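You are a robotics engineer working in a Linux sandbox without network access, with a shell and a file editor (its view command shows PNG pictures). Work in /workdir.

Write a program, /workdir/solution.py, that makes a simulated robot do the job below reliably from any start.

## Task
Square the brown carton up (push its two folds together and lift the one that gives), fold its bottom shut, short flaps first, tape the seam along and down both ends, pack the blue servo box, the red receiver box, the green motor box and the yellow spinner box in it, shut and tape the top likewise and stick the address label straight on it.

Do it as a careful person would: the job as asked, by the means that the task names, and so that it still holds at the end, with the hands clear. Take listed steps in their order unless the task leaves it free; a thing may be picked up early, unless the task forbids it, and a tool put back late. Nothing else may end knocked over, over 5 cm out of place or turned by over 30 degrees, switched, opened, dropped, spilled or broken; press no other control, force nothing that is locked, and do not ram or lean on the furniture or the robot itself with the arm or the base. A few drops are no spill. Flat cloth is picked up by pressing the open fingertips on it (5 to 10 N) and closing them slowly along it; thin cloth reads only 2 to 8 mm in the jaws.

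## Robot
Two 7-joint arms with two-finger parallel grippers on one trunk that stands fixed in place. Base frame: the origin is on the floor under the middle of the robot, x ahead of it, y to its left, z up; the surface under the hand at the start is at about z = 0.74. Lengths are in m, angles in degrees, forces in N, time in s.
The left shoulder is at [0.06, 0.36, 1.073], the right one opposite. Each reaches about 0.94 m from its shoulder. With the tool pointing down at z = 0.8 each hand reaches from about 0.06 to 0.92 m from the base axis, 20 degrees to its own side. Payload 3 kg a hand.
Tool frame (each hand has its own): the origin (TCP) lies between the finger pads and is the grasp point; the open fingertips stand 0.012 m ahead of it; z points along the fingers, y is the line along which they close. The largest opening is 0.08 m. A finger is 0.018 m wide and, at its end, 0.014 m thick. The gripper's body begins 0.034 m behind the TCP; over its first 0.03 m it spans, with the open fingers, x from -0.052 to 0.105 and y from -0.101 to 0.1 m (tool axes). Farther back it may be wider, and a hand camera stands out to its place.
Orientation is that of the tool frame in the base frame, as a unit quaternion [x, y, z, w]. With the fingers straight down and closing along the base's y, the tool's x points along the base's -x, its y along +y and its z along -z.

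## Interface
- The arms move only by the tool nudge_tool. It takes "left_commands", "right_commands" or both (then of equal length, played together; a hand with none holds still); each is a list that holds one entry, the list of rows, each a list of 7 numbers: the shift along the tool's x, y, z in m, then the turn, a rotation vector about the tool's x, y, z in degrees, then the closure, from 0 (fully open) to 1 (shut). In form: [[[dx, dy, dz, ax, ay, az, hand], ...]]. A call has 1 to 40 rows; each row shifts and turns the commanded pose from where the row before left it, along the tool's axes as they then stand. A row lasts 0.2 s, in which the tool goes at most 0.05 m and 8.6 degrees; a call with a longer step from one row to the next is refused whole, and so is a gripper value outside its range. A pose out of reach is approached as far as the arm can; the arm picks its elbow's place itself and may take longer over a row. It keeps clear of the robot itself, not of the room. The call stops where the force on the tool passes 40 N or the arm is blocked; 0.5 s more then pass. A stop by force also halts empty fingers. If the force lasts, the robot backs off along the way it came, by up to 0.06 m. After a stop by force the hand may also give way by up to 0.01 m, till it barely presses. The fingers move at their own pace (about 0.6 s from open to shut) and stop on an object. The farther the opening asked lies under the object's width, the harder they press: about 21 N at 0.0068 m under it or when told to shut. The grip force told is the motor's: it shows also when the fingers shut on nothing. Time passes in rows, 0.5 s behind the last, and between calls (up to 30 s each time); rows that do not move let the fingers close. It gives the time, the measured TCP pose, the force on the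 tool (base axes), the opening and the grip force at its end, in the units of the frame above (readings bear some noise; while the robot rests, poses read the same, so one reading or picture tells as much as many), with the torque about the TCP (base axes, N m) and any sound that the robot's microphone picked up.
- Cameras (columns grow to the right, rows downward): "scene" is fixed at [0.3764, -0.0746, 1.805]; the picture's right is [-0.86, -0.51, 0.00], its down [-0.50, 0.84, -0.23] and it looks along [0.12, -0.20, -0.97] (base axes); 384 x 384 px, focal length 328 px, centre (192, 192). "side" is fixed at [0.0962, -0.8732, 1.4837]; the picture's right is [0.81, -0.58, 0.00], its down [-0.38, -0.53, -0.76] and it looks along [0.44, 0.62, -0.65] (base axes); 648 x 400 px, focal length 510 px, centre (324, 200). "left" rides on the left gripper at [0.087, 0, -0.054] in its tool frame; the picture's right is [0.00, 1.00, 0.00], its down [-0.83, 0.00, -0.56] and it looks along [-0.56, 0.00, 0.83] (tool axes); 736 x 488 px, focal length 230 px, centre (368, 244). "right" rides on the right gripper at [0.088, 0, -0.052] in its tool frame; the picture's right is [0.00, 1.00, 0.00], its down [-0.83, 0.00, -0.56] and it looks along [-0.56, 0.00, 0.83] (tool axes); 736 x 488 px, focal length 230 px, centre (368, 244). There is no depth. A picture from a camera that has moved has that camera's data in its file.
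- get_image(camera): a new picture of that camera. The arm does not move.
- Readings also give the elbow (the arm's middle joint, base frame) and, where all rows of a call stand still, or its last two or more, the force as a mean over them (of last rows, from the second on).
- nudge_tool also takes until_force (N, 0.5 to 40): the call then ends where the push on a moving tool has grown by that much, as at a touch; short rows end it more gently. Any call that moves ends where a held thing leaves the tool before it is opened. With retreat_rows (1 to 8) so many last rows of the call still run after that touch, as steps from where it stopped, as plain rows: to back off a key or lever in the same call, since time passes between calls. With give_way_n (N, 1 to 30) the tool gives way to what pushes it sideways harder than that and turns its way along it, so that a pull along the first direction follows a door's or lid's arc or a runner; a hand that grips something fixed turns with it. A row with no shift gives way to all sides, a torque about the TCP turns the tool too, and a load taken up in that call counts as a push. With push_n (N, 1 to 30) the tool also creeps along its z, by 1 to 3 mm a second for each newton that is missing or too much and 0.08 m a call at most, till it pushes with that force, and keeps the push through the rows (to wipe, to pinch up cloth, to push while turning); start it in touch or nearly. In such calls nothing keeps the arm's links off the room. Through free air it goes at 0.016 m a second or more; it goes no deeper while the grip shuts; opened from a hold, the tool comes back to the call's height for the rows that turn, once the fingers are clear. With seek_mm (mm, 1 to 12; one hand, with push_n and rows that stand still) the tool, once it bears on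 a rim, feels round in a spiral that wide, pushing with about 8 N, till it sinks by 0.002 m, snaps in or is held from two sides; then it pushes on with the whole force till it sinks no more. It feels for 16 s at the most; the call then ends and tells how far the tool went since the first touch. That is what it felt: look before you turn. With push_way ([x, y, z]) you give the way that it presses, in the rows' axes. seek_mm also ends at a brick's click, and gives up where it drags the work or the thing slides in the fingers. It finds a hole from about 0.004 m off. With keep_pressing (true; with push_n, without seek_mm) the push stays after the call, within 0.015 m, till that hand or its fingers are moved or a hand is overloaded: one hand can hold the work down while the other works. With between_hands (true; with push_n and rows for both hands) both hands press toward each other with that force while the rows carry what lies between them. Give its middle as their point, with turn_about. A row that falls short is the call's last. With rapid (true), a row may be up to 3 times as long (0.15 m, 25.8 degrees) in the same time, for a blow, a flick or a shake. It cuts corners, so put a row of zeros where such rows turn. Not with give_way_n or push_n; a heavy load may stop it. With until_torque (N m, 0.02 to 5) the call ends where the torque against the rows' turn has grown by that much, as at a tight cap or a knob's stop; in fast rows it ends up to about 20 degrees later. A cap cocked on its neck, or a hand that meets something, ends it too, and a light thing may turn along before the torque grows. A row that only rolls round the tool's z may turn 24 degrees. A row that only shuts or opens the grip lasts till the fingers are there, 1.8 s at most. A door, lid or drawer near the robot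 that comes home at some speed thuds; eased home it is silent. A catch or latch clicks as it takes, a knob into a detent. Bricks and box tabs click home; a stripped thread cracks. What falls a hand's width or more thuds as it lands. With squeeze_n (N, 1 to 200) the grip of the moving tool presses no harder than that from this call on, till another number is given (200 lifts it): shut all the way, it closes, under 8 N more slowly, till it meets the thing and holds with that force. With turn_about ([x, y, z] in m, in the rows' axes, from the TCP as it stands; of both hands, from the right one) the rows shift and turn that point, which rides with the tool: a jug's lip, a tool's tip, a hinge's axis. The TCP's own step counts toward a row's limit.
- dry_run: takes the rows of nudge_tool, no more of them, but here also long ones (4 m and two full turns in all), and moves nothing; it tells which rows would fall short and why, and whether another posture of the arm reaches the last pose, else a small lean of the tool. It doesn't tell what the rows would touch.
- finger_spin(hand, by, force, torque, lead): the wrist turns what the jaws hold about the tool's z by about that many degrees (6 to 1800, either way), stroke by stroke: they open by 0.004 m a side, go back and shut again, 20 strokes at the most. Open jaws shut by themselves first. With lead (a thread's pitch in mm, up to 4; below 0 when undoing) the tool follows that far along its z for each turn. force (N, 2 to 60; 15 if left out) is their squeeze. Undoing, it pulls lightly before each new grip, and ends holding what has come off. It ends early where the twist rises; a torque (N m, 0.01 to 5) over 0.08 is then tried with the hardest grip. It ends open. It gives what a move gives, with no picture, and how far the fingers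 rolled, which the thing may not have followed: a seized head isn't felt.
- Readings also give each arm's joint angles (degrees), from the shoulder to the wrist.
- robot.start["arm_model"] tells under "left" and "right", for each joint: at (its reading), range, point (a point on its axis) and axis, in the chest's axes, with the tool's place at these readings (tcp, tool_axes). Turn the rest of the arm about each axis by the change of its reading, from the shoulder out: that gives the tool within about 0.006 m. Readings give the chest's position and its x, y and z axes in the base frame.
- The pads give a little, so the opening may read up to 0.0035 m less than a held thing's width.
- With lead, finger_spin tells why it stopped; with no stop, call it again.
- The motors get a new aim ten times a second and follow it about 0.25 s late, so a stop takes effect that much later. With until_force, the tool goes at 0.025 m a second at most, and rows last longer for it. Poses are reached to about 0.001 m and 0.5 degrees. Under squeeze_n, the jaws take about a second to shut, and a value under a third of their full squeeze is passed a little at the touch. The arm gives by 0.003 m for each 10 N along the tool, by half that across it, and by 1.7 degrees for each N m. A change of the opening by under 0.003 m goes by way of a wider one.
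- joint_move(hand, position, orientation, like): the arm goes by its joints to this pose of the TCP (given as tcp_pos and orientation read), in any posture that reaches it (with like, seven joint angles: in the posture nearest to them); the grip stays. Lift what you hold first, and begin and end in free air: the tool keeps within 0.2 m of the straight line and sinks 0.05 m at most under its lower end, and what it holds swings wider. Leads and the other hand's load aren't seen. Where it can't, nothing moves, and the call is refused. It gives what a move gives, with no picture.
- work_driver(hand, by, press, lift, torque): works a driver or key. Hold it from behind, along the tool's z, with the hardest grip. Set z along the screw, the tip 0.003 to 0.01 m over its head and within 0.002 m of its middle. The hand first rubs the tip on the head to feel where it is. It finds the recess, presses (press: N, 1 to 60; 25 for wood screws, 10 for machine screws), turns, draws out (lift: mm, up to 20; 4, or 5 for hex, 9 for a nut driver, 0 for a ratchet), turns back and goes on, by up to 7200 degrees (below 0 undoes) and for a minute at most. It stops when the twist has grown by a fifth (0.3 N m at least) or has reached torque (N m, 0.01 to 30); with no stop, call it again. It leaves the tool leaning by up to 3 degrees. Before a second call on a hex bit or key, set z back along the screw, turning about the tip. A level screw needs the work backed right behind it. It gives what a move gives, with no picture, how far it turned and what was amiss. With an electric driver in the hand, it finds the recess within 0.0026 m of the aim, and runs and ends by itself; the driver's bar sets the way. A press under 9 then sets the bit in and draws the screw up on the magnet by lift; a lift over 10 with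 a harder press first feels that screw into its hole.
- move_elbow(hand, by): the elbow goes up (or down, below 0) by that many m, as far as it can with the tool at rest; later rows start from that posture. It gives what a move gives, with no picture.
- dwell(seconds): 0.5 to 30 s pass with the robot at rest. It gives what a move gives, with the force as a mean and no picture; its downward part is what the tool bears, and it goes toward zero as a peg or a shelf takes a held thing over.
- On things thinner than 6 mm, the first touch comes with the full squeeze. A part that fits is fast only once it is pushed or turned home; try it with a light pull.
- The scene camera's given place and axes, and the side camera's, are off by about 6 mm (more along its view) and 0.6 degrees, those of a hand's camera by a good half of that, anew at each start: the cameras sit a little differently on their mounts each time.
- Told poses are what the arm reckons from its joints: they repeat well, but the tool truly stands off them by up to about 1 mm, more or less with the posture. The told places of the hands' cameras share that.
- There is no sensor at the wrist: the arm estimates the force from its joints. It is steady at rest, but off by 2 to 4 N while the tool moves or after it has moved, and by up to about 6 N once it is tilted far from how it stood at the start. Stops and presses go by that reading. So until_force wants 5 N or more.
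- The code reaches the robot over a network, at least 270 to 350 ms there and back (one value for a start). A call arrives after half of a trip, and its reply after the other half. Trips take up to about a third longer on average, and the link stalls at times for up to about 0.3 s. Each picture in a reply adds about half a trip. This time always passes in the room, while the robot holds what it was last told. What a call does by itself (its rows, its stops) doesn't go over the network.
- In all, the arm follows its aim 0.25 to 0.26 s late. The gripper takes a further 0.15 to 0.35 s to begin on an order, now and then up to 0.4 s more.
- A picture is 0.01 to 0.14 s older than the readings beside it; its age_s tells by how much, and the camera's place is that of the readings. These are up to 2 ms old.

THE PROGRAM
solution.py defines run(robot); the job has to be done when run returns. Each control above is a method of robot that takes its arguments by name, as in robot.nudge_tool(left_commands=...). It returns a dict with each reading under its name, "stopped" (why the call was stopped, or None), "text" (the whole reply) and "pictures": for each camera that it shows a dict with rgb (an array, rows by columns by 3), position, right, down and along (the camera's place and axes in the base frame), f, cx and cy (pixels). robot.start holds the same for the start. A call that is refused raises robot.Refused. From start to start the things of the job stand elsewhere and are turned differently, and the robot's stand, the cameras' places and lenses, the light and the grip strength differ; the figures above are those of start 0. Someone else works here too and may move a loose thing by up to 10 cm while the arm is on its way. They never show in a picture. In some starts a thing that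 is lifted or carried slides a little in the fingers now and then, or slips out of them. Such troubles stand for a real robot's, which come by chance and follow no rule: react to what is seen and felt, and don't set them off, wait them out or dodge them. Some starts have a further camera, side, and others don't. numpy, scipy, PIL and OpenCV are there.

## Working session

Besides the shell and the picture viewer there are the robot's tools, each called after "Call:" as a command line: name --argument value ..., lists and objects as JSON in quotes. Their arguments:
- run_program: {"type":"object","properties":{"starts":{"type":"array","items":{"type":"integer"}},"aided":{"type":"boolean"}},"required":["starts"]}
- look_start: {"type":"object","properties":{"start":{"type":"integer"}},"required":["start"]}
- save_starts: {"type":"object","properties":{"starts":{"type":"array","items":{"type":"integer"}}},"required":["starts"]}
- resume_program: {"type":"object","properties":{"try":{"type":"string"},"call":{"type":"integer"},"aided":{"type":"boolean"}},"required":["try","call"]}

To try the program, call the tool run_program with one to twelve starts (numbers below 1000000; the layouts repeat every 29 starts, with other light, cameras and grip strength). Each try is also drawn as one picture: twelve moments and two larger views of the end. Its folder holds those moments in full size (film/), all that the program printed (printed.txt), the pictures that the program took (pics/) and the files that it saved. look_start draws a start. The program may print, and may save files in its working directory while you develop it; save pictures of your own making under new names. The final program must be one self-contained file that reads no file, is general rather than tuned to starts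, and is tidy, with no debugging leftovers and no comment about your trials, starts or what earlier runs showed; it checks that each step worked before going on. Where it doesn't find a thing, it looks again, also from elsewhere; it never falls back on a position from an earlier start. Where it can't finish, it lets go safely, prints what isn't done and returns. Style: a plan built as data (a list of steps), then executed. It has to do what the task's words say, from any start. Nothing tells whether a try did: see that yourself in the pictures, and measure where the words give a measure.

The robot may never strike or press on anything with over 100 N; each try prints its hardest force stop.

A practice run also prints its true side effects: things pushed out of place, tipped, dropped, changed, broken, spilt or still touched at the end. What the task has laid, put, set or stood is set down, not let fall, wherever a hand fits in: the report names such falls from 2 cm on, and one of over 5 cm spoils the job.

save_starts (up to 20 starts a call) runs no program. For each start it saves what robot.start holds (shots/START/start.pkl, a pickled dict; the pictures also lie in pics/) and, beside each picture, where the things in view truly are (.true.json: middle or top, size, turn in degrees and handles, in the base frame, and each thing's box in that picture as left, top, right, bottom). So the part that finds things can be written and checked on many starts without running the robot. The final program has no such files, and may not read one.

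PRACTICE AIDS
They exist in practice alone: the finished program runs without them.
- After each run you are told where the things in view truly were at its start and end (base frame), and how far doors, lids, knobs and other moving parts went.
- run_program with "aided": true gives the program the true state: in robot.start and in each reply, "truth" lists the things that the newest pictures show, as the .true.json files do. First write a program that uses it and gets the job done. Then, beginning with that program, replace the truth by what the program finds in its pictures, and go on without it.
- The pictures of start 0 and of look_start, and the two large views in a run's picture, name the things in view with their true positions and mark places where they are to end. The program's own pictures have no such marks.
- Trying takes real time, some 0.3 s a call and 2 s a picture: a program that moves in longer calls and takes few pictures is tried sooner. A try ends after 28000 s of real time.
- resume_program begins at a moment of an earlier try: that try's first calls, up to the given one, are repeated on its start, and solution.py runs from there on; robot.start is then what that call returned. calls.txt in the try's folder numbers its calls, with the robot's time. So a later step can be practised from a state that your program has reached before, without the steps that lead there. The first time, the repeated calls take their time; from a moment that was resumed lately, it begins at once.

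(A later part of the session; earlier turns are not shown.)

```bash
cd /workdir; ls; ls runs | tail -20; wc -l src/*.py; head -5 solution.py; cat dev/build.py
```

```text
__pycache__
dev
pics
runs
shots
solution.py
src
start0
069_start27
070_start27
071_start27
072_start25
073_start25
074_start30
074_start31
074_start34
074_start40
074_start44
074_start52
074_start55
074_start56
075_start34
076_start52
077_start34
078_start52
079_start30
080_start34
081_start52
   336 src/p1_base.py
   335 src/p2_vision.py
   152 src/p3_poses.py
   317 src/p4_bench.py
   139 src/p5_eyes.py
   755 src/p6_job.py
    30 src/p7_run.py
  2064 total
"""Square a flat carton up, tape its bottom, pack it, tape its top and label it.

The hands' cameras find each thing by fitting its outline. Every motion is laid out in the
frame of the thing that it works on; the places of work are chosen for reach and clearance.
PLAN, at the end, lists the steps. Each step looks, acts and checks, and is tried again if
#!/usr/bin/env python3
"""build.py final | build.py [key=value ...]"""
import sys, glob, json, py_compile, re
src = ''.join(open(f).read() for f in sorted(glob.glob('/workdir/src/p*.py')))
open('/tmp/w/v.py', 'w').write(src)
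if sys.argv[1:] != ['final']:
    conf = {k: (int(v) if v.isdigit() else v) for k, v in (a.split('=') for a in sys.argv[1:])}
    src += open('/workdir/dev/wrap.py').read().replace('@CONF@', json.dumps(conf))
    if 'resume' in conf:
        for r in conf['resume'].split(','): print(r, [l.strip() for l in open(f"/workdir/runs/{r}/log.txt") if l.startswith(f"==== {conf.get('state', conf['step'])} ")][:1])
open('/workdir/solution.py', 'w').write(src); py_compile.compile('/workdir/solution.py', doraise=True)
```

```bash
cd /workdir; cat src/p6*.py
```

```text
# ---------------------------------------------------------------- the job

# Where the hands wait, and the arms' joint angles there.
PARK = {"left": (vec(0.35, 0.35, 1.1), DOWN), "right": (vec(0.45, -0.62, 1.1), DOWN)}
POSTURE = {"left": (0, -50, 0, 157, 0, 74, 0), "right": (-33, -15, 0, 130, 0, 65, -33)}
# For taping the right shoulder is turned, to keep clear of the gun's handle.
GUN_POSTURE = (0, -18, -31, 130, -10, 65, -26)

# Opening the flat carton: the raised wall's angle and how far each hand pushes its fold in. The fold gives only if it is
# pushed at its crease, so each new attempt pushes at another height.
OPENING = [(2, 0.012), (8, 0.012), (14, 0.008), (20, 0.005), (26, 0.003), (31, 0.002), (36, 0.002)]
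CREASE_HEIGHTS = (0, -0.0017, 0.0017)

# The tape gun's way, in stretches. Each has the roller's stations as (x beyond the carton's end, z over its top, pitch),
# a pace, and perhaps the push (x, z) with which the carton should bear the roller at its end.
UP_FAR_END = [
    ([(0.03, 0.045, 102), (0.021, 0, 108), (0.019, -0.054, 112)], 0.015, None),
    ([(0.001, -0.038, 112)], 0.003, None),
    ([(0.001, -0.003, 112)], 0.006, None),
    ([(0.001, 0.012, 112), (0.002, 0.019, 108), (-0.006, 0.019, 97), (-0.008, 0.011, 95)], 0.003, (0, 2)),
    ([(-0.014, 0.008, 93)], 0.003, (0, 8)),
    ([(-0.034, 0.008, 89)], 0.005, (0, 8)),
    ([(-0.068, 0.008, 85)], 0.006, (0, 8)),
]
DOWN_NEAR_END = [
    ([(-0.105, 0.008, 83)], 0.008, (0, 8)),
    ([(-0.062, 0.008, 80)], 0.008, (0, 8)),
    ([(-0.025, 0.008, 72), (0.002, 0.008, 62)], 0.008, None),
    ([(0.016, 0.008, 55), (0.015, -0.003, 20), (0.007, -0.005, 20)], 0.004, (-6, 0)),
    ([(0.007, -0.017, 20)], 0.004, (-6, 0)),
    ([(0.007, -0.044, 20)], 0.006, None),
    ([(0.018, -0.05, 25), (0.02, -0.05, 55), (0.064, -0.05, 55)], 0.005, None),
    ([(0.074, 0.05, 62)], 0.02, None),
]
GUN_STIFFNESS = 2000

# Where the left camera looks at the carton from, as (x, y, height over it); the right one stands opposite.
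SIDE_VIEWS = (-0.08, 0.2, 0.17), (0.05, 0.22, 0.26)


class Roller:
    """Leads the held tape gun over the carton. Its slide along the handle is felt, its slide across is seen."""

    def __init__(self, arms, eyes, carton):
        self.arms, self.eyes, self.carton = arms, eyes, carton
        self.handle = (block(*GUN_HANDLE) - GUN_GRASP - Z * GRASP_OFFSET) @ DOWN
        self.slide, self.first, self.rest = np.zeros(3), np.zeros(3), None
        self.see_slide()
        self.first, self.slide = self.slide, np.zeros(3)

    def see_slide(self):
        require(self.arms.width("right") > 0.01, "the tape gun slipped out")
        slide, support = self.eyes.slide_of(*self.eyes.look("right"), "red", self.handle, Z)
        if support > 0.5:
            self.slide[1:] = (slide - self.first)[1:]

    def run(self, stretches, end):
        arms, site, top = self.arms, self.carton.site, self.carton.top()
        for stations, pace, push in stretches:
            self.see_slide()
            way = placed(site, [taping(end * (LENGTH + x), top + z, pitch) for x, z, pitch in stations])
            arms.go("right", *(allow_for(self.slide, pose) for pose in way), pace=pace, degrees=3.5)
            self.rest = arms.force("right") if self.rest is None else self.rest
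            if push:
                wanted = vec(push[0], 0, push[1])
                missing = (wanted - arms.force("right") + self.rest) @ unit(wanted)
                self.slide[0] = np.clip(self.slide[0] + missing / GUN_STIFFNESS, -0.02, 0.012)


class Job:
    def __init__(self, robot):
        self.arms = Arms(robot)
        self.eyes = Eyes(robot, self.arms)
        self.stages, self.sites, self.packed = stages(), {}, {}
        self.bench = self.carton = self.doubted = self.sought = self.gun_home = None
        self.laden, self.put_down = (), None
        self.crease_heights = itertools.cycle(CREASE_HEIGHTS)

    # ---- getting about, and looking

    def ceiling(self):
        """The height at which a hand passes over everything."""
        return max(TABLE + 0.115, np.vstack(self.carton.pieces())[:, 2].max() + 0.03) if self.carton else TABLE + 0.16

    def reach(self, site, left=None, right=None, opening=0.0):
        """Take the empty hands over everything to poses of a site's frame. A hand without a pose gets out of the way."""
        poses = {hand: pose for hand, pose in zip(HANDS, (left, right)) if pose and hand not in self.laden}
        self.arms.opening.update({hand: width for hand, width in zip(HANDS, np.broadcast_to(opening, 2)) if hand in poses})
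        self.arms.travel(self.ceiling() + 0.1 * bool(self.laden), **{**PARK, **dict(zip(poses, placed(site, poses.values())))})
        self.arms.settle()

    def park(self, *hands, posture=None):
        """Take empty hands to where they wait, and undo what their arms have wound up."""
        for hand in hands:
            with contextlib.suppress(OutOfReach):
                self.arms.travel(self.ceiling() + 0.06, **{hand: PARK[hand]}, tries=1)
            self.arms.take_posture(hand, PARK[hand], posture or POSTURE[hand])

    def look_from(self, **views):
        self.reach((0, 0, 0), **{hand: within_reach(hand, pose) for hand, pose in views.items()}, opening=0.08)
        return self.eyes.look(*(hand for hand in views if hand not in self.laden))

    def look_over(self, site, height, aside=0.13):
        """Two pictures of a place, by the nearer hand."""
        hand = "left" if site[1] > -0.22 else "right"
        views = placed((*site[:2], 0), [facing(-aside, y, height, TABLE) for y in (-0.05, 0.05)])
        return [picture for pose in views for picture in self.look_from(**{hand: pose})]

    def hidden(self, pictures, *things):
        for picture, thing in itertools.product(pictures, things):
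            picture.hide(thing.pieces())
        return pictures

    def locate(self, name, pictures, finder, *hiding, enough=0.5, otherwise=None):
        """Find a thing in the pictures, and look closer if they leave a doubt."""
        thing, support = finder(self.hidden(pictures, *hiding))
        if support < enough:
            closer = self.hidden(self.look_over(thing.site, max(self.ceiling() + 0.1, 1.0)), *hiding)
            thing, support = likeliest([(thing, min(support, 0.4)), finder(closer), finder(pictures + closer)])
        require(support > 0.35 or otherwise, f"the {name} isn't found")
        return thing if support > 0.35 else otherwise

    def take_stock(self):
        """Find everything that is still on the table."""
        pictures = self.eyes.survey(self.ceiling())
        bench = self.bench = self.bench or Bench(*table_edges(pictures), leaflet_foot(pictures))
        self.carton = self.carton or self.locate("carton", pictures, lambda seen: find_flat(seen, bench))
        bench.feeder = bench.feeder or self.locate("label", pictures, lambda seen: find_feeder(seen, bench))
        tall = [self.carton] * (self.carton.middle is not None)
        bench.gun = self.locate("tape gun", pictures, lambda seen: find_gun(seen, bench), *tall, otherwise=self.gun_home)
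        for name in BOXES:
            if name not in self.packed:
                self.locate_box(name, self.hidden(pictures, bench.gun))

    def locate_box(self, name, pictures):
        """A box stands on the table, unless it has fallen into the carton or onto something."""
        bench, (x, y, _) = self.bench, self.carton.site
        box, support = find_box(pictures, name, bench.area(), [TABLE])
        if support < 0.5 and self.carton.middle == ON_BOTTOM:
            bases = [FLOOR] + [other.base + other.size[2] for other in self.packed.values()]
            inside, more = find_box(self.look_over(self.carton.site, 1.04, 0.04), name, (x - 0.1, x + 0.1, y - 0.07, y + 0.07), bases)
            if more > max(support, 0.25):
                self.packed[name] = inside
                bench.boxes.pop(name, None)
                return
        strayed = name == self.sought or (name in bench.boxes and math.dist(box.site[:2], bench.boxes[name].site[:2]) > 0.012)
        if support < 0.5 or strayed:
            bases, region = TABLE + vec(0, 0.02, 0.04, 0.075, 0.115), np.add(bench.area(), (-0.02, 0, 0, 0.05))
            box = self.locate(f"{name} box", pictures, lambda seen: find_box(seen, name, region, bases), bench.gun, enough=1.1)
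        bench.boxes[name] = box

    def see_carton(self):
        """Look at the carton from two sides and take its site and angles from the pictures, which are given back."""
        corners, pictures = np.vstack(self.carton.pieces()), []
        middle, top = (corners.min(axis=0) + corners.max(axis=0)) / 2, corners[:, 2].max()
        for x, y, above in SIDE_VIEWS:
            height, target = max(top, TABLE + 0.1) + above, max(top - 0.04, TABLE)
            pair = placed((*middle[:2], 0), [facing(x, y, height, target), facing(-x, -y, height, target)])
            pictures += self.look_from(**dict(zip(HANDS, pair)))
            carton, support = self.carton.seek(pictures)
            if support > 0.52 and len(pictures) > 1:
                break
        require(support > 0.4, "the carton isn't found")
        self.carton = carton
        return pictures

    def confirm_carton(self, *hands):
        """A last look from close by; gives the carton's site. A doubt that a full look has cleared isn't raised again."""
        carton, doubted = self.carton, self.doubted
        found, support = carton.fitted(self.eyes.look(*hands), carton.values(), 4, reaches=(20, 12, 8, 5, 4, 3))
        if support > 0.4 and gap(found.site, carton.site) < 0.019:
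            return found.site
        self.doubted = carton.site
        require(doubted is not None and gap(doubted, carton.site) < 0.005, "the carton seems to have moved")
        return carton.site

    # ---- the boxes

    def home_in(self, name, hand, kind, shape, site, pose_at, distances):
        """Bring a hand nearer to a thing in stages, with a look at each. Gives the thing's site."""
        for distance in distances:
            seen, support = fit(self.eyes.look(hand), kind, standing(lambda: shape), site, (0.006, 0.006, 5))
            require(support > 0.2 and gap(seen, site) < 0.016, f"the {name} isn't where it was")
            site = seen
            self.arms.go(hand, backed(pose_at(site), distance), **({"pace": 0.03} if distance else {"until_force": 10}))
        require(np.linalg.norm(self.arms.pose(hand)[0] - pose_at(site)[0]) < 0.005, f"the hand met something at the {name}")
        return site

    def pick(self, name, grasp):
        """Take a box up. Gives its corners in the tool's frame. A grasp that fails is remembered as a miss."""
        arms, box, hand = self.arms, self.bench.boxes[name], grasp.hand
        self.sought = name
        self.bench.misses.append((hand, box.pose(grasp, grasp.askew)))
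        self.reach((0, 0, 0), **{hand: backed(box.pose(grasp, grasp.askew), 0.075)}, opening=box.opening(grasp))
        box.site = self.home_in(f"{name} box", hand, name, box_shape(box.size, box.base), box.site,
                                lambda site: Box(site, box.size, box.base).pose(grasp, grasp.askew), (0.03, 0))
        require(abs(arms.grip(hand, 0) - box.width(grasp) + 0.0015) < 0.005, f"the {name} box isn't gripped")
        self.bench.misses.pop()
        pose = arms.aim[hand]
        self.laden, self.put_down = (hand,), lambda: self.put_back(hand, pose)
        arms.go(hand, moved(backed(pose, 0.04), Z * 0.005), pace=0.02)
        p, R = box.pose(grasp)
        return (box.corners() - p) @ R

    def bring(self, name, hand, pose):
        """Carry a box over everything to the hand's pose."""
        self.arms.travel(self.ceiling() + self.bench.boxes[name].size[2] - 0.004, **{hand: pose})
        require(self.arms.width(hand) > 0.01, f"the {name} box slipped out")

    def set_down(self, hand, pose):
        """Lower the box from over the pose till it stands, and let it go."""
        arms = self.arms
        arms.go(hand, moved(pose, Z * 0.025), pace=0.025)
        arms.go(hand, moved(pose, Z * -0.002), until_force=8, pace=0.005)
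        width = arms.width(hand)
        arms.grip(hand, min(width + 0.012, 0.08) if width > 0.01 else 0.06)
        self.laden, self.put_down = (), None
        arms.shift(hand, Z * 0.06, pace=0.015)

    def put_back(self, hand, pose):
        if self.arms.width(hand) > 0.01:
            self.arms.travel(self.ceiling() + 0.05, **{hand: moved(pose, Z * 0.04)})
            self.set_down(hand, pose)

    def put_aside(self, name, busy, carton):
        """Move a box out of the busy points, to where it can be taken from beside the carton's solids."""
        bench, box = self.bench, self.bench.boxes[name]
        grasp = bench.best_grasp(box, bench.solids(name) + self.carton.solids())
        there = bench.spot_for(name, grasp, busy, carton)
        pose = standing_on(self.pick(name, grasp), there.pose(grasp)[1], there)
        self.bring(name, grasp.hand, moved(pose, Z * 0.045))
        self.set_down(grasp.hand, pose)
        self.check_box(name, grasp.hand, there)
        bench.boxes[name] = there

    def check_box(self, name, hand, there):
        shape = box_shape(there.size, there.base)
        site, support = fit(self.eyes.look(hand), name, standing(lambda: shape), there.site, (0.006, 0.006, 5))
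        require(support > 0.22 and gap(site, there.site) < 0.025, f"the {name} box doesn't stand where it was put")
        there.site, self.sought = site, None

    def choose_sites(self):
        """Where to work. Gives the points that the work takes up."""
        self.sites = {name: stage.best_site(self.bench) for name, stage in self.stages.items() if name != "label"}
        lying, site = self.stages["lying"], self.carton.site
        if gap(site, self.sites["lying"]) < 0.012 or lying.cost(self.bench, site) < lying.cost(self.bench, self.sites["lying"]) + 0.03:
            self.sites["lying"] = site
        swept = [at(between_site, filled(tube_shape(2))) for between_site in self.bench.slide(site, self.sites["lying"])]
        return thinned(np.vstack([at(site, self.stages[name].points) for name, site in self.sites.items()] + swept))

    def make_room(self):
        """Put aside the boxes that are in the way of the work, or couldn't be got at beside the open carton."""
        if self.carton.angles[0] > 15:
            return
        bench, busy = self.bench, self.choose_sites()
        carton = Carton(self.sites["top up"], ON_BOTTOM, (-45, -20, -75, -75)).solids()
        waiting = [name for name, box in bench.boxes.items() if clearance(busy, box.solids()) < ELBOW_ROOM
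                   or bench.packing_grasp(box, bench.solids(name) + carton).shortfall > 0.004]
        while waiting:
            name = min(waiting, key=lambda n: bench.best_grasp(bench.boxes[n], bench.solids(n)).shortfall)
            waiting.remove(name)
            self.put_aside(name, busy, carton)

    def slot(self, box, grasp, side):
        """The box as it would stand at one side of the carton, on the floor or on a packed one; the hand's orientation."""
< truncated lines 268-472 >
...      self.carton = Carton(goal, ON_BOTTOM, (0, 0, 0, 0))
        self.see_carton()

    def spread_long_flaps(self):
        """Bend the long flaps outward, to make way for the hand."""
        arms, site = self.arms, self.carton.site
        first = max(self.carton.angles[2:]) + 8
        self.reach(site, *(moved(pose, Z * 0.06) for pose in in_long_flaps(first, 0.004)))
        self.confirm_carton(*HANDS)
        arms.pair(site, [in_long_flaps(first, 0.004)] + [in_long_flaps(a) for a in ramp(first, -125, 5)], pace=0.02)
        arms.wait(2)
        arms.pair(site, [in_long_flaps(a) for a in ramp(-115, -55, 10)] + [[moved(pose, Z * 0.08) for pose in in_long_flaps(-55)]])
        self.carton.angles[2:] = -60
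        self.see_carton()
        require(max(self.carton.angles[2:]) < -40, "the long flaps didn't stay spread")

    def bend_short_flaps(self, folding, ends, hold):
        """Top up: the left hand holds the carton down while the right one bends each short flap to its angle."""
        arms, site = self.arms, self.carton.site
        self.reach(site, left=on_rim(0.09), opening=0 if folding else 0.08)
        self.confirm_carton("left")
        arms.move(left=placed(site, [on_rim(0.008)]), pace=0.02)
        arms.move(left=placed(site, [on_rim(-0.007)]), pace=0.004)
        arms.opening["right"] = 0
        for inward, angle, end in zip((X, -X), self.carton.angles, ends):
            first = angle - 10 if folding else angle + 6
            start = on_short_flap(inward, first, folding, 0.005)
            arms.travel(self.ceiling(), right=placed(site, [moved(start, Z * 0.04)])[0])
            arms.move(right=placed(site, [start] + [on_short_flap(inward, a, folding) for a in ramp(first, end, 5)]), pace=0.02)
            arms.wait(hold)
            back = [on_short_flap(inward, a, folding) for a in ramp(end, 85 if folding else -15, 7)]
            arms.move(right=placed(site, back + [moved(back[-1], Z * 0.06)]))
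        arms.move(left=placed(site, [on_rim(0.04)]), pace=0.02)

    def spread_short_flaps(self):
        self.bend_short_flaps(False, (-75, -25), 0.5)
        self.carton.angles[:2] = -35, -10
        self.see_carton()
        require(max(self.carton.angles[:2]) < 3, "the short flaps didn't stay spread")

    def fold_top_short_flaps(self):
        self.see_carton()
        self.bend_short_flaps(True, (155, 155), 4)
        self.carton.angles[:2] = 88
        self.see_carton()
        require(min(self.carton.angles[:2]) > 60, "the short flaps didn't stay down")

    # ---- tape and label

    def grip_gun(self, *hold):
        """Close the right hand on the gun's handle. A grasp that fails is remembered as a miss."""
        arms, gun = self.arms, self.bench.gun
        self.park("right", posture=GUN_POSTURE)
        self.bench.misses.append(("right", gun.grasp(*hold)))
        arms.opening["right"] = GUN_OPENING
        arms.travel(self.ceiling(), right=backed(gun.grasp(*hold), 0.16))
        self.bench.gun = Gun(self.home_in("tape gun", "right", "gun", gun_shape(*gun.lie), gun.site,
                                          lambda site: Gun(site, gun.lie).grasp(*hold), (0.06, 0)), gun.lie)
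        require(abs(arms.grip("right", 0) - (0.031 if gun.quarter % 2 else 0.021)) < 0.006, "the tape gun isn't gripped")
        self.bench.misses.pop()
        return self.bench.gun

    def take_gun(self, backward=0):
        """Its place is kept in mind till it lies there again."""
        gun = self.grip_gun(backward)
        self.gun_home = self.gun_home or gun
        self.laden, self.put_down = ("right",), lambda: self.lay_gun(gun, backward)

    def leave_gun(self, there):
        self.arms.grip("right", GUN_OPENING)
        self.bench.gun, self.laden, self.put_down = there, (), None
        self.arms.go("right", backed(self.arms.aim["right"], 0.15), pace=0.015)

    def drag_gun(self, hold):
        """Draw a gun that is hemmed in out into the open."""
        self.grip_gun(*hold)
        way = self.bench.gun_drag(hold, self.carton.solids())
        require(not self.arms.go("right", *(gun.grasp(*hold) for gun in way), degrees=3, until_force=15), "the tape gun is caught")
        self.leave_gun(way[-1])

    def carry_gun(self, goal, load):
        arms = self.arms
        arms.go("right", *self.bench.gun_way(arms.aim["right"], goal, load, self.carton.solids()), pace=0.03, degrees=6)
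        require(arms.width("right") > 0.01, "the tape gun slipped out")

    def lay_gun(self, there, backward=0):
        arms, pose = self.arms, there.grasp(backward)
        if arms.width("right") < 0.01:
            return
        self.carry_gun(moved(pose, Z * 0.03), there.load(backward))
        arms.go("right", pose, pace=0.005, until_force=10)
        require(arms.width("right") > 0.01, "the tape gun slipped out")
        self.gun_home = None if there is self.gun_home else self.gun_home
        self.leave_gun(there)

    def regrip_gun(self, backward):
        """Hang the gun in the left hand, which turns it, and take it again the proper way."""
        arms, gun = self.arms, self.bench.gun
        twist = 90 + 90 * gun.quarter
        self.carry_gun(moved(hanging_gun(backward), Z * gun.out), gun.load(backward))
        arms.opening["left"] = 0.05
        arms.travel(HANDOVER[2] + 0.135, left=on_hanging_gun(90, 0.045))
        require(not arms.go("left", on_hanging_gun(90), until_force=8), "the left hand met the tape gun")
        require(arms.grip("left", 0) > 0.014, "the left hand missed the tape gun")
        self.laden, self.put_down = ("left",), lambda: self.lower("left")
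        arms.grip("right", 0.07)
        arms.shift("right", Y * -0.085, pace=0.02)
        arms.move([on_hanging_gun(angle) for angle in np.linspace(90, twist, 13)],
                  [hanging_gun(angle, 0.085) for angle in np.linspace(backward, 0, 13)])
        require(not arms.go("right", hanging_gun(0), until_force=8), "the right hand met the tape gun")
        require(arms.grip("right", 0) > 0.014, "the tape gun slipped out")
        self.laden, self.put_down = ("right",), lambda: self.lay_gun(self.gun_home)
        arms.grip("left", 0.05)
        arms.shift("left", Z * 0.045, vec(0, 0.2, 0.045))

    def fetch_gun(self):
        """If the gun has slipped out of the hand, bring it back to its place."""
        bench, gun, carton = self.bench, self.bench.gun, self.carton.solids()
        if not self.gun_home or (not gun.quarter and gap(gun.middle(), self.gun_home.middle()) < 0.025):
            return
        self.park("left")
        least, hold = bench.gun_hold(gun, carton, itertools.product((0, 180), (0, 0.04, 0.075), (0, -15, 15, -30, 30)))
        if bench.gun_hold(gun, carton)[0] > least + 0.003:
            self.drag_gun(hold)
        _, (backward,) = bench.gun_hold(bench.gun, carton)
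        self.take_gun(backward)
        if backward or gun.quarter:
            self.regrip_gun(backward)
        self.lay_gun(self.gun_home)

    def tape(self, stage):
        """The left hand holds the flaps shut; the gun runs up the far end, along the seam and down the near end."""
        arms, top = self.arms, self.carton.top()
        if min(self.carton.angles[2:]) > 70 and self.is_taped():
            return
        self.fetch_gun()
        self.shift_carton(stage)
        site = self.carton.site
        self.shut_long_flaps(0.065)
        arms.shift("left", Z * 0.009)
        arms.opening["left"] = 0.024
        arms.move(left=placed(site, [over_seam(top, 0.007)]), pace=0.012)
        arms.move(left=placed(site, [over_seam(top, -0.005)]), pace=0.004)
        arms.shift("right", Z * 0.03)
        self.carton.angles[:] = 90
        self.take_gun()
        roller = Roller(arms, self.eyes, self.carton)
        self.carry_gun(placed(site, [taping(LENGTH + 0.03, top + 0.045, 102)])[0], self.gun_home.load())
        roller.run(UP_FAR_END, 1)
        arms.move(left=placed(site, [over_seam(top, 0.045), moved(over_seam(top, 0.065), Y * 0.08)]), pace=0.02)
        arms.opening["left"] = 0
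        arms.move(left=placed(site, [beside_seam(top, 0.05, 0.03), beside_seam(top, 0.01)]), pace=0.02)
        arms.move(left=placed(site, [beside_seam(top, -0.005)]), pace=0.005)
        roller.run(DOWN_NEAR_END, -1)
        arms.move(left=placed(site, [beside_seam(top, 0.03, 0.02), beside_seam(top, 0.15, 0.15)]), pace=0.02)
        self.lay_gun(self.gun_home)
        self.see_carton()
        require(self.is_taped(), "the tape doesn't cover the seam and both ends")

    def is_taped(self):
        views = zip(HANDS, placed(self.carton.site, at_ends(self.carton.top())))
        seam, *ends = tape_cover([self.look_from(**{hand: pose})[0] for hand, pose in views], self.carton)
        return seam > 0.9 and min(ends) > 0.75

    def take_label(self):
        arms, feeder = self.arms, self.bench.feeder
        hand = np.vstack([hand_points(pose, 0.03) for pose in placed(feeder.site, [at_label(ahead, 0.008) for ahead in (0, -0.025)])])
        self.shift_carton("label", lambda sites: np.array([
            12 * lack(0.008, clearance(hand, Carton(site, ON_BOTTOM, (90,) * 4).solids()[:1])) for site in sites]))
        self.park(*HANDS)
        self.reach(feeder.site, right=at_label(-0.03, 0.09), opening=0.032)
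        site, support = find_label(self.eyes.look("right"), feeder.site)
        require(support > 0.4, "the label isn't on its feeder")
        arms.move(right=placed(site, [at_label(-0.025, 0.006)]), pace=0.02)
        arms.move(right=placed(site, [at_label(0, 0.006), at_label(0, 0.002)]), pace=0.005)
        arms.grip("right", 0)
        arms.move(right=placed(site, [at_label(-0.003, 0.02)]), pace=0.004)
        arms.move(right=placed(site, [at_label(-0.01, 0.1)]), pace=0.008)
        require(find_label(self.eyes.look("right"), site)[1] < 0.6, "the label didn't come off its feeder")
        self.laden = ("right",)

    def stick_label(self):
        """Lay the label down from its free end on; the left fingers hold it while the right ones let go."""
        if not self.laden:
            return
        arms, site = self.arms, self.carton.site
        arms.travel(TABLE + 0.28, right=placed(site, [moved(laying(51), Z * 0.1)])[0], pace=0.025, degrees=6)
        self.confirm_carton("right")
        arms.move(right=placed(site, [moved(laying(51), Z * 0.04)]), pace=0.015)
        arms.travel(self.ceiling(), left=placed(site, [at_held_label()])[0])
        slide, support = self.eyes.slide_of(*self.eyes.look("left", hiding=False), "paper", HELD_LABEL, X)
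        require(support > 0.2, "the label isn't in the fingers")
        slide *= np.abs(slide / (0.004, 0.004, 2)).max() > 1

        def lay(poses, **options):
            arms.go("right", *(allow_for(slide, pose) for pose in placed(site, poses)), **options)

        lay([moved(laying(51), Z * 0.04)])
        lay([laying(a) for a in ramp(51, 13, 6)], pace=0.005)
        self.laden, arms.opening["left"] = (), 0
        arms.travel(self.ceiling(), left=placed(site, [moved(on_label(0.015, 0.05), Y * 0.1)])[0])
        arms.move(left=placed(site, [on_label(0.015, 0.03)]), pace=0.02)
        arms.move(left=placed(site, [on_label(0.015, -0.003)]), pace=0.005)
        arms.grip("right", 0.012)
        lay([moved(laying(13, 50), vec(0.028, 0, 0.008))], pace=0.002, degrees=3)
        lay([moved(laying(13, 50), vec(0.035, 0, 0.06))], pace=0.008)
        arms.move(left=placed(site, [on_label(0.015, 0.025)]), pace=0.006)
        self.park("right")

    def press_label(self):
        """Press the label on, from its near end to its far one, and see that it lies flat and straight."""
        site = self.carton.site
        self.reach(site, left=on_label(0.05, 0.03))
        self.arms.move(left=placed(site, [on_label(along, up) for along in (0.05, 0.08, 0.1) for up in (0.025, -0.003, 0.025)]), pace=0.006)
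        pictures = self.see_carton()
        label, support = find_label(pictures, beside(self.carton.site, LABEL_END[0] + LABEL[0] / 2, LABEL_END[1]), LABEL_END[2], 3)
        require(support > 0.5, "the label doesn't lie flat on the carton")
        require(abs(label[2] - self.carton.site[2]) < 6, "the label is askew")

    # ---- after a setback, and at the end

    def clear_hands(self):
        self.reach((0, 0, 0))

    def draw_off(self, hands):
        arms = self.arms
        for hand in hands:
            if arms.opening[hand] == 0:
                arms.grip(hand, min(arms.width(hand) + 0.012, 0.08))
            with contextlib.suppress(OutOfReach):
                arms.go(hand, moved(backed(arms.aim[hand], 0.025), Z * 0.015), pace=0.01)
        self.park(*hands)

    def let_go(self):
        """Draw the hands off the work, and put down what they hold, unless it is the label."""
        laden = self.laden
        with contextlib.suppress(Trouble):
            self.arms.move(*([self.arms.aim[hand]] * 5 for hand in HANDS))
        self.draw_off([hand for hand in HANDS if hand not in laden])
        if self.put_down:
            self.put_down()
            self.laden, self.put_down = (), None
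            self.draw_off(laden)

    def recover(self):
        """Let go, and look at everything anew."""
        self.let_go()
        if self.carton:
            self.see_carton()
        if self.carton and not self.laden:
            self.take_stock()


# After a setback, the work goes back by so many steps.
Step = namedtuple("Step", "name action arguments back", defaults=((), 0))

PLAN = [
    Step("find the things", Job.take_stock),
    Step("make room", Job.make_room),
    Step("bring the flat carton into reach", Job.slide_carton, back=1),
    Step("push its folds together and lift the one that gives", Job.open_carton, back=2),
    Step("square it up", Job.square_up, back=3),
    Step("stand it bottom up", Job.stand_up),
    Step("fold the bottom's short flaps", Job.fold_bottom_short_flaps),
    Step("turn it lengthwise", Job.turn_lengthwise),
    Step("fold the bottom's long flaps", Job.fold_long_flaps),
    Step("tape the bottom", Job.tape, ["bottom up"]),
    Step("have the tape gun back in its place", Job.fetch_gun),
    Step("turn the carton over", Job.turn_over),
    Step("spread the top's long flaps", Job.spread_long_flaps),
    Step("spread the top's short flaps", Job.spread_short_flaps),
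    Step("pack the blue servo box", Job.pack, ["blue"]),
    Step("pack the red receiver box", Job.pack, ["red"]),
    Step("pack the green motor box", Job.pack, ["green"]),
    Step("pack the yellow spinner box", Job.pack, ["yellow"]),
    Step("fold the top's short flaps", Job.fold_top_short_flaps),
    Step("fold the top's long flaps", Job.fold_long_flaps),
    Step("tape the top", Job.tape, ["top up"]),
    Step("take the label", Job.take_label),
    Step("stick the label on", Job.stick_label),
    Step("press it on", Job.press_label),
    Step("leave the tape gun in its place", Job.fetch_gun),
    Step("clear the hands", Job.clear_hands),
]
```

```bash
cd /workdir; sed -n 266,476p src/p6*.py
```

```text
    def slot(self, box, grasp, side):
        """The box as it would stand at one side of the carton, on the floor or on a packed one; the hand's orientation."""
        offset = side * max(0.032, box.size[grasp.quarter % 2] / 2 + 0.004)
        site = beside(self.carton.site, 0, offset, -90 * (side + grasp.quarter))
        column = Box(site, (*box.size[:2], 0.2)).solids()
        tops = [other.base + other.size[2] for other in self.packed.values() if clearance(filled([other.corners()]), column) < -0.006]
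        there = Box(site, box.size, max([FLOOR] + tops))
        return there, there.pose(grasp._replace(tilt=PACKING_TILTS[0]))[1]

    def pack(self, name):
        if name in self.packed:
            return
        arms, bench, carton = self.arms, self.bench, self.carton.solids()
        if bench.packing_grasp(bench.boxes[name], bench.solids(name) + carton).shortfall > 0.005:
            self.put_aside(name, at(self.carton.site, self.stages["top up"].points), carton)
        box = bench.boxes[name]
        grasp = bench.packing_grasp(box, bench.solids(name) + carton)
        side, corners = min((1, -1), key=lambda side: self.slot(box, grasp, side)[0].base), self.pick(name, grasp)
        there, R = self.slot(box, grasp, side)
        self.bring(name, "right", (vec(*there.site[:2], 1.0), R))
        self.carton.site = self.confirm_carton("right")
        there, R = self.slot(box, grasp, side)
        pose = standing_on(corners, R, there)
        arms.go("right", moved(pose, Z * (0.92 - pose[0][2])))
        self.set_down("right", pose)
        arms.go("right", moved(pose, Z * (1.0 - pose[0][2])))
        self.check_box(name, "right", there)
        self.packed[name] = there
        del bench.boxes[name]

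    # ---- the carton

    def slide_carton(self):
        """Draw the flat carton under two fingertips to the place where it is opened."""
        self.see_carton()
        arms, start, goal = self.arms, self.carton.site, self.sites["lying"]
        if gap(start, goal) < 0.012 or self.carton.angles[0] > 15:
            return
        self.reach(start, right=on_flat(0.07), opening=0.08)
        self.confirm_carton("right")
        arms.move(right=placed(start, [on_flat(0.015)]))
        arms.move(right=placed(start, [on_flat(-0.004)]), pace=0.004)
        arms.move(right=[placed(site, [on_flat(-0.004)])[0] for site in self.bench.slide(start, goal)], pace=0.012, degrees=3)
        arms.shift("right", Z * 0.03, pace=0.01)
        self.carton.site = goal
        self.see_carton()
        self.make_room()
        require(gap(self.carton.site, self.sites["lying"]) < 0.012, "the flat carton didn't follow the fingers")

    def take_folds(self, pair):
        """Bring the hands from above and from outside to these poses at the lying carton's folds."""
        outside = [moved(pose, Y * out) for pose, out in zip(pair, (0.014, -0.018))]
        self.reach(self.carton.site, *(moved(pose, Z * 0.1) for pose in outside), opening=(0, 0.08))
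        self.confirm_carton(*HANDS)
        self.arms.pair(self.carton.site, [[moved(pose, Z * 0.008) for pose in outside]], pace=0.02)
        self.arms.pair(self.carton.site, [outside, pair], pace=0.003)

    def open_carton(self):
        """Push the folds together and lift the right one, so far that the carton stays half open."""
        if self.carton.angles[0] > 22:
            return
        arms, site, up = self.arms, self.carton.site, next(self.crease_heights)

        def folds(stations):
            return [(backstop(angle, inward), in_fold(angle, inward, up)) for angle, inward in stations]

        start = max(2, self.carton.angles[0] - 1)
        way = [(start, 0.002)] + [(max(angle, start), inward) for angle, inward in OPENING]
        self.take_folds(*folds(way[:1]))
        arms.pair(site, folds(way[1:3]), pace=0.0025)
        arms.pair(site, folds(way[3:]), pace=0.006)
        gave = (arms.force("left") - arms.force("right"))[1] / 2 < 13
        if gave:
            arms.pair(site, folds((angle, 0.002) for angle in ramp(40, 76, 4)), pace=0.006, degrees=3)
            arms.wait(3)
        back = [(angle, 0.002) for angle in (ramp(72, 24, 4) if gave else ramp(30, 2, 4))]
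        arms.pair(site, folds(back + [(back[-1][0], -0.012)]), pace=0.012)
        self.see_carton()
        require(self.carton.angles[0] > 22, "the fold didn't give")

    def square_up(self):
        """Lead the half-open carton's top over to the left, so far that it springs back square.

        The left hand stops its base till the right one presses on its top."""
        arms, site, first = self.arms, self.carton.site, min(self.carton.angles[0] - 1, 70)
        rising = [(backstop(a, 0.002), astride(a, np.interp(a, (60, 77), (0.008, 0.003)))) for a in ramp(first, 77, 4)]
        upright = beside(site, 0, -0.024)
        self.take_folds(rising[0])
        arms.pair(site, rising[1:], pace=0.008, degrees=3)
        arms.move(right=placed(upright, [astride(96, up) for up in (0.003, -0.001, -0.006)]), pace=0.008)
        arms.shift("left", at((0, 0, site[2]), (0, 0.04, 0.05)), at((0, 0, site[2]), (0, 0.14, 0.2)), pace=0.02)
        arms.move(right=placed(upright, [astride(a, np.interp(a, (100, 120), (-0.006, -0.003))) for a in ramp(96, 135, 2)]))
        arms.wait(3)
        back = [astride(a, np.interp(a, (80, 132), (0.008, 0))) for a in ramp(132, 80, 3)]
        arms.move(right=placed(upright, back + [moved(back[-1], Z * 0.06)]))
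        self.carton = Carton(upright, None, [88])
        self.see_carton()
        require(abs(self.carton.angles[0] - 90) < 8, "the carton isn't square")

    def stand_up(self):
        """Take the carton between both hands and tip it onto its top flaps."""
        if self.carton.middle is not None:
            return
        arms, (x, y, _) = self.arms, self.sites["bottom up"]
        site, goal = beside(self.carton.site, 0, -0.108 * cos(self.carton.angles[0])), vec(x, y, 0)
        z, half = TABLE + 0.108, LENGTH - 0.0017
        self.reach(site, *clamp(z + 0.12, LENGTH + 0.03, 35, 0))
        self.confirm_carton(*HANDS)
        arms.pair(site, [clamp(z, LENGTH + 0.03, 35, 0), clamp(z, LENGTH + 0.007, 35, 0)], pace=0.025)
        arms.pair(site, [clamp(z, half, 35, 0)], pace=0.004)
        arms.pair(site, [clamp(z + 0.03, half, 35, 0), clamp(z + 0.1, half, 10, 0)], pace=0.01, degrees=3)
        self.carry([(between_site, clamp(z + 0.1, half, 10, roll, roll / 6000))
                    for between_site, roll in zip(np.linspace(site, goal, 19), np.linspace(0, 90, 19))])
        arms.pair(goal, [clamp(ON_FLAPS + 0.02, half, 15, 90, 0.015)], pace=0.012)
        arms.pair(goal, [clamp(ON_FLAPS, out, 15, 90, 0.015) for out in (half, LENGTH + 0.007, LENGTH + 0.04)], pace=0.004)
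        self.carton = Carton((x, y, 90), ON_FLAPS, (0, 0, 0, 0))
        self.see_carton()

    def carry(self, stations, **options):
        """Move both hands, with the carton between them, through (site, pair of poses in its frame)."""
        self.laden, self.put_down = HANDS, lambda: self.lower(*HANDS)
        self.arms.move(*zip(*(placed(site, pair) for site, pair in stations)), **options)
        self.laden, self.put_down = (), None

    def lower(self, *hands):
        self.arms.move(**{hand: [moved(self.arms.aim[hand], Z * -0.18)] for hand in hands}, until_force=6)

    def fold_bottom_short_flaps(self):
        arms, site = self.arms, self.carton.site
        self.reach(site, *on_short_flaps(-25, 0.08), opening=0.08)
        self.confirm_carton(*HANDS)
        arms.pair(site, [on_short_flaps(a) for a in [*ramp(-25, 90, 10), *ramp(95, 155, 5)]])
        arms.wait(4)
        arms.pair(site, [on_short_flaps(a) for a in ramp(150, 60, 5)] + [on_short_flaps(60, 0.1)])
        self.carton.angles[:2] = 85
        self.see_carton()
        require(min(self.carton.angles[:2]) > 60, "the short flaps didn't stay down")

    def turn_lengthwise(self):
        """Pinch a long flap and turn the carton, so that its seam will point away from the robot."""
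        arms, site, goal = self.arms, self.carton.site, self.sites["bottom up"]
        if abs(site[2] - goal[2]) < 12:
            return
        self.reach(site, right=pinching(0.07), opening=0.04)
        self.confirm_carton("right")
        arms.move(right=placed(site, [pinching(0)]), pace=0.02)
        require(arms.grip("right", 0) > 0.0008, "the long flap isn't gripped")
        way = [placed(between_site, [pinching(0.004)])[0] for between_site in np.linspace(site, goal, 19)]
        arms.move(right=way + placed(goal, [pinching(0)]), pace=0.015)
        arms.grip("right", 0.032)
        arms.shift("right", Z * 0.06)
        self.carton.site = goal
        self.see_carton()
        require(abs(self.carton.site[2] - goal[2]) < 12, "the carton didn't turn")

    def shut_long_flaps(self, x=0.0):
        """Press one long flap down with each hand, so far beyond the carton's middle. Gives the site of that place."""
        site, middle, first = beside(self.carton.site, x, 0), self.carton.middle, min(*self.carton.angles[2:], 45) - 18
        outside = [moved(pose, Y * 0.012 * side) for pose, side in zip(on_long_flaps(middle, first), (1, -1))]
        self.reach(site, *(moved(pose, Z * 0.08) for pose in outside))
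        self.confirm_carton(*HANDS)
        self.arms.pair(site, [outside] + [on_long_flaps(middle, a) for a in ramp(first, 95, 5)], pace=0.03)
        return site

    def fold_long_flaps(self):
        site, middle = self.shut_long_flaps(), self.carton.middle
        self.arms.wait(6)
        way = [on_long_flaps(middle, a) for a in ramp(90, 30, 5)]
        self.arms.pair(site, way + [[moved(pose, Z * 0.06) for pose in way[-1]]])
        self.carton.angles[2:] = 45
        self.see_carton()
        require(min(self.carton.angles[2:]) > 25, "the long flaps didn't stay down")

    def shift_carton(self, stage, extra=lambda sites: 0):
        """If the carton stands badly for the next work, take it between both hands to a better site."""
        arms, stage, site = self.arms, self.stages[stage], self.carton.site
        goal = stage.best_site(self.bench, extra)
        if stage.cost(self.bench, site) + extra(site[None]) < stage.cost(self.bench, goal) + extra(goal[None]) + 0.035:
            return
        z, half = self.carton.middle + 0.015, WIDTH - 0.0012
        self.reach(site, *clamp(z + 0.15, WIDTH + 0.05, 40, 90))
        self.confirm_carton(*HANDS)
        arms.pair(site, [clamp(z + 0.02, WIDTH + 0.03, 28, 90), clamp(z, WIDTH + 0.008, 28, 90)], pace=0.025)
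        arms.pair(site, [clamp(z, half, 28, 90), clamp(z + 0.004, half, 28, 90)], pace=0.003)
        self.carry([(between_site, clamp(z + 0.004, half, 28, 90)) for between_site in np.linspace(site, goal, 6)], pace=0.008, degrees=2)
        arms.pair(goal, [clamp(z, half, 28, 90), clamp(z, WIDTH + 0.008, 28, 90)], pace=0.003)
        arms.pair(goal, [clamp(z + 0.02, WIDTH + 0.04, 28, 90), clamp(z + 0.15, WIDTH + 0.05, 45, 90)], pace=0.025)
        self.carton.site = goal
        self.see_carton()

    def turn_over(self):
        if self.carton.middle == ON_BOTTOM:
            return
        arms, site, goal = self.arms, self.carton.site, self.sites["top up"]
        z, end, half = ON_FLAPS - 0.015, ON_BOTTOM + 0.0155, WIDTH - 0.0012
        self.reach(site, *clamp(z + 0.2, WIDTH + 0.08, 70, 0))
        arms.pair(site, [clamp(z + 0.2, WIDTH + 0.08, 40, -45), clamp(z + 0.15, WIDTH + 0.04, 35, -90)])
        self.confirm_carton(*HANDS)
        arms.pair(site, [clamp(z, WIDTH + 0.022, 35, -90), clamp(z, WIDTH + 0.007, 35, -90)], pace=0.025)
        arms.pair(site, [clamp(z, half, 35, -90)], pace=0.004)
        arms.pair(site, [clamp(z + 0.03, half, 35, -90), clamp(z + 0.11, half, 10, -90)], pace=0.01, degrees=3)
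        self.carry([(between_site, clamp(z + 0.11, half, 10, roll))
                    for between_site, roll in zip(np.linspace(site, goal, 29), np.linspace(-90, 90, 29))])
        arms.pair(goal, [clamp(end + 0.08, half, 28, 90), clamp(end + 0.01, half, 28, 90)], pace=0.01, degrees=3)
        arms.pair(goal, [clamp(end, half, 28, 90), clamp(end, WIDTH + 0.007, 28, 90)], pace=0.004)
        arms.pair(goal, [clamp(end + 0.02, WIDTH + 0.04, 28, 90), clamp(end + 0.2, WIDTH + 0.06, 50, 90)], pace=0.02)
        self.carton = Carton(goal, ON_BOTTOM, (0, 0, 0, 0))
        self.see_carton()

    def spread_long_flaps(self):
        """Bend the long flaps outward, to make way for the hand."""
```

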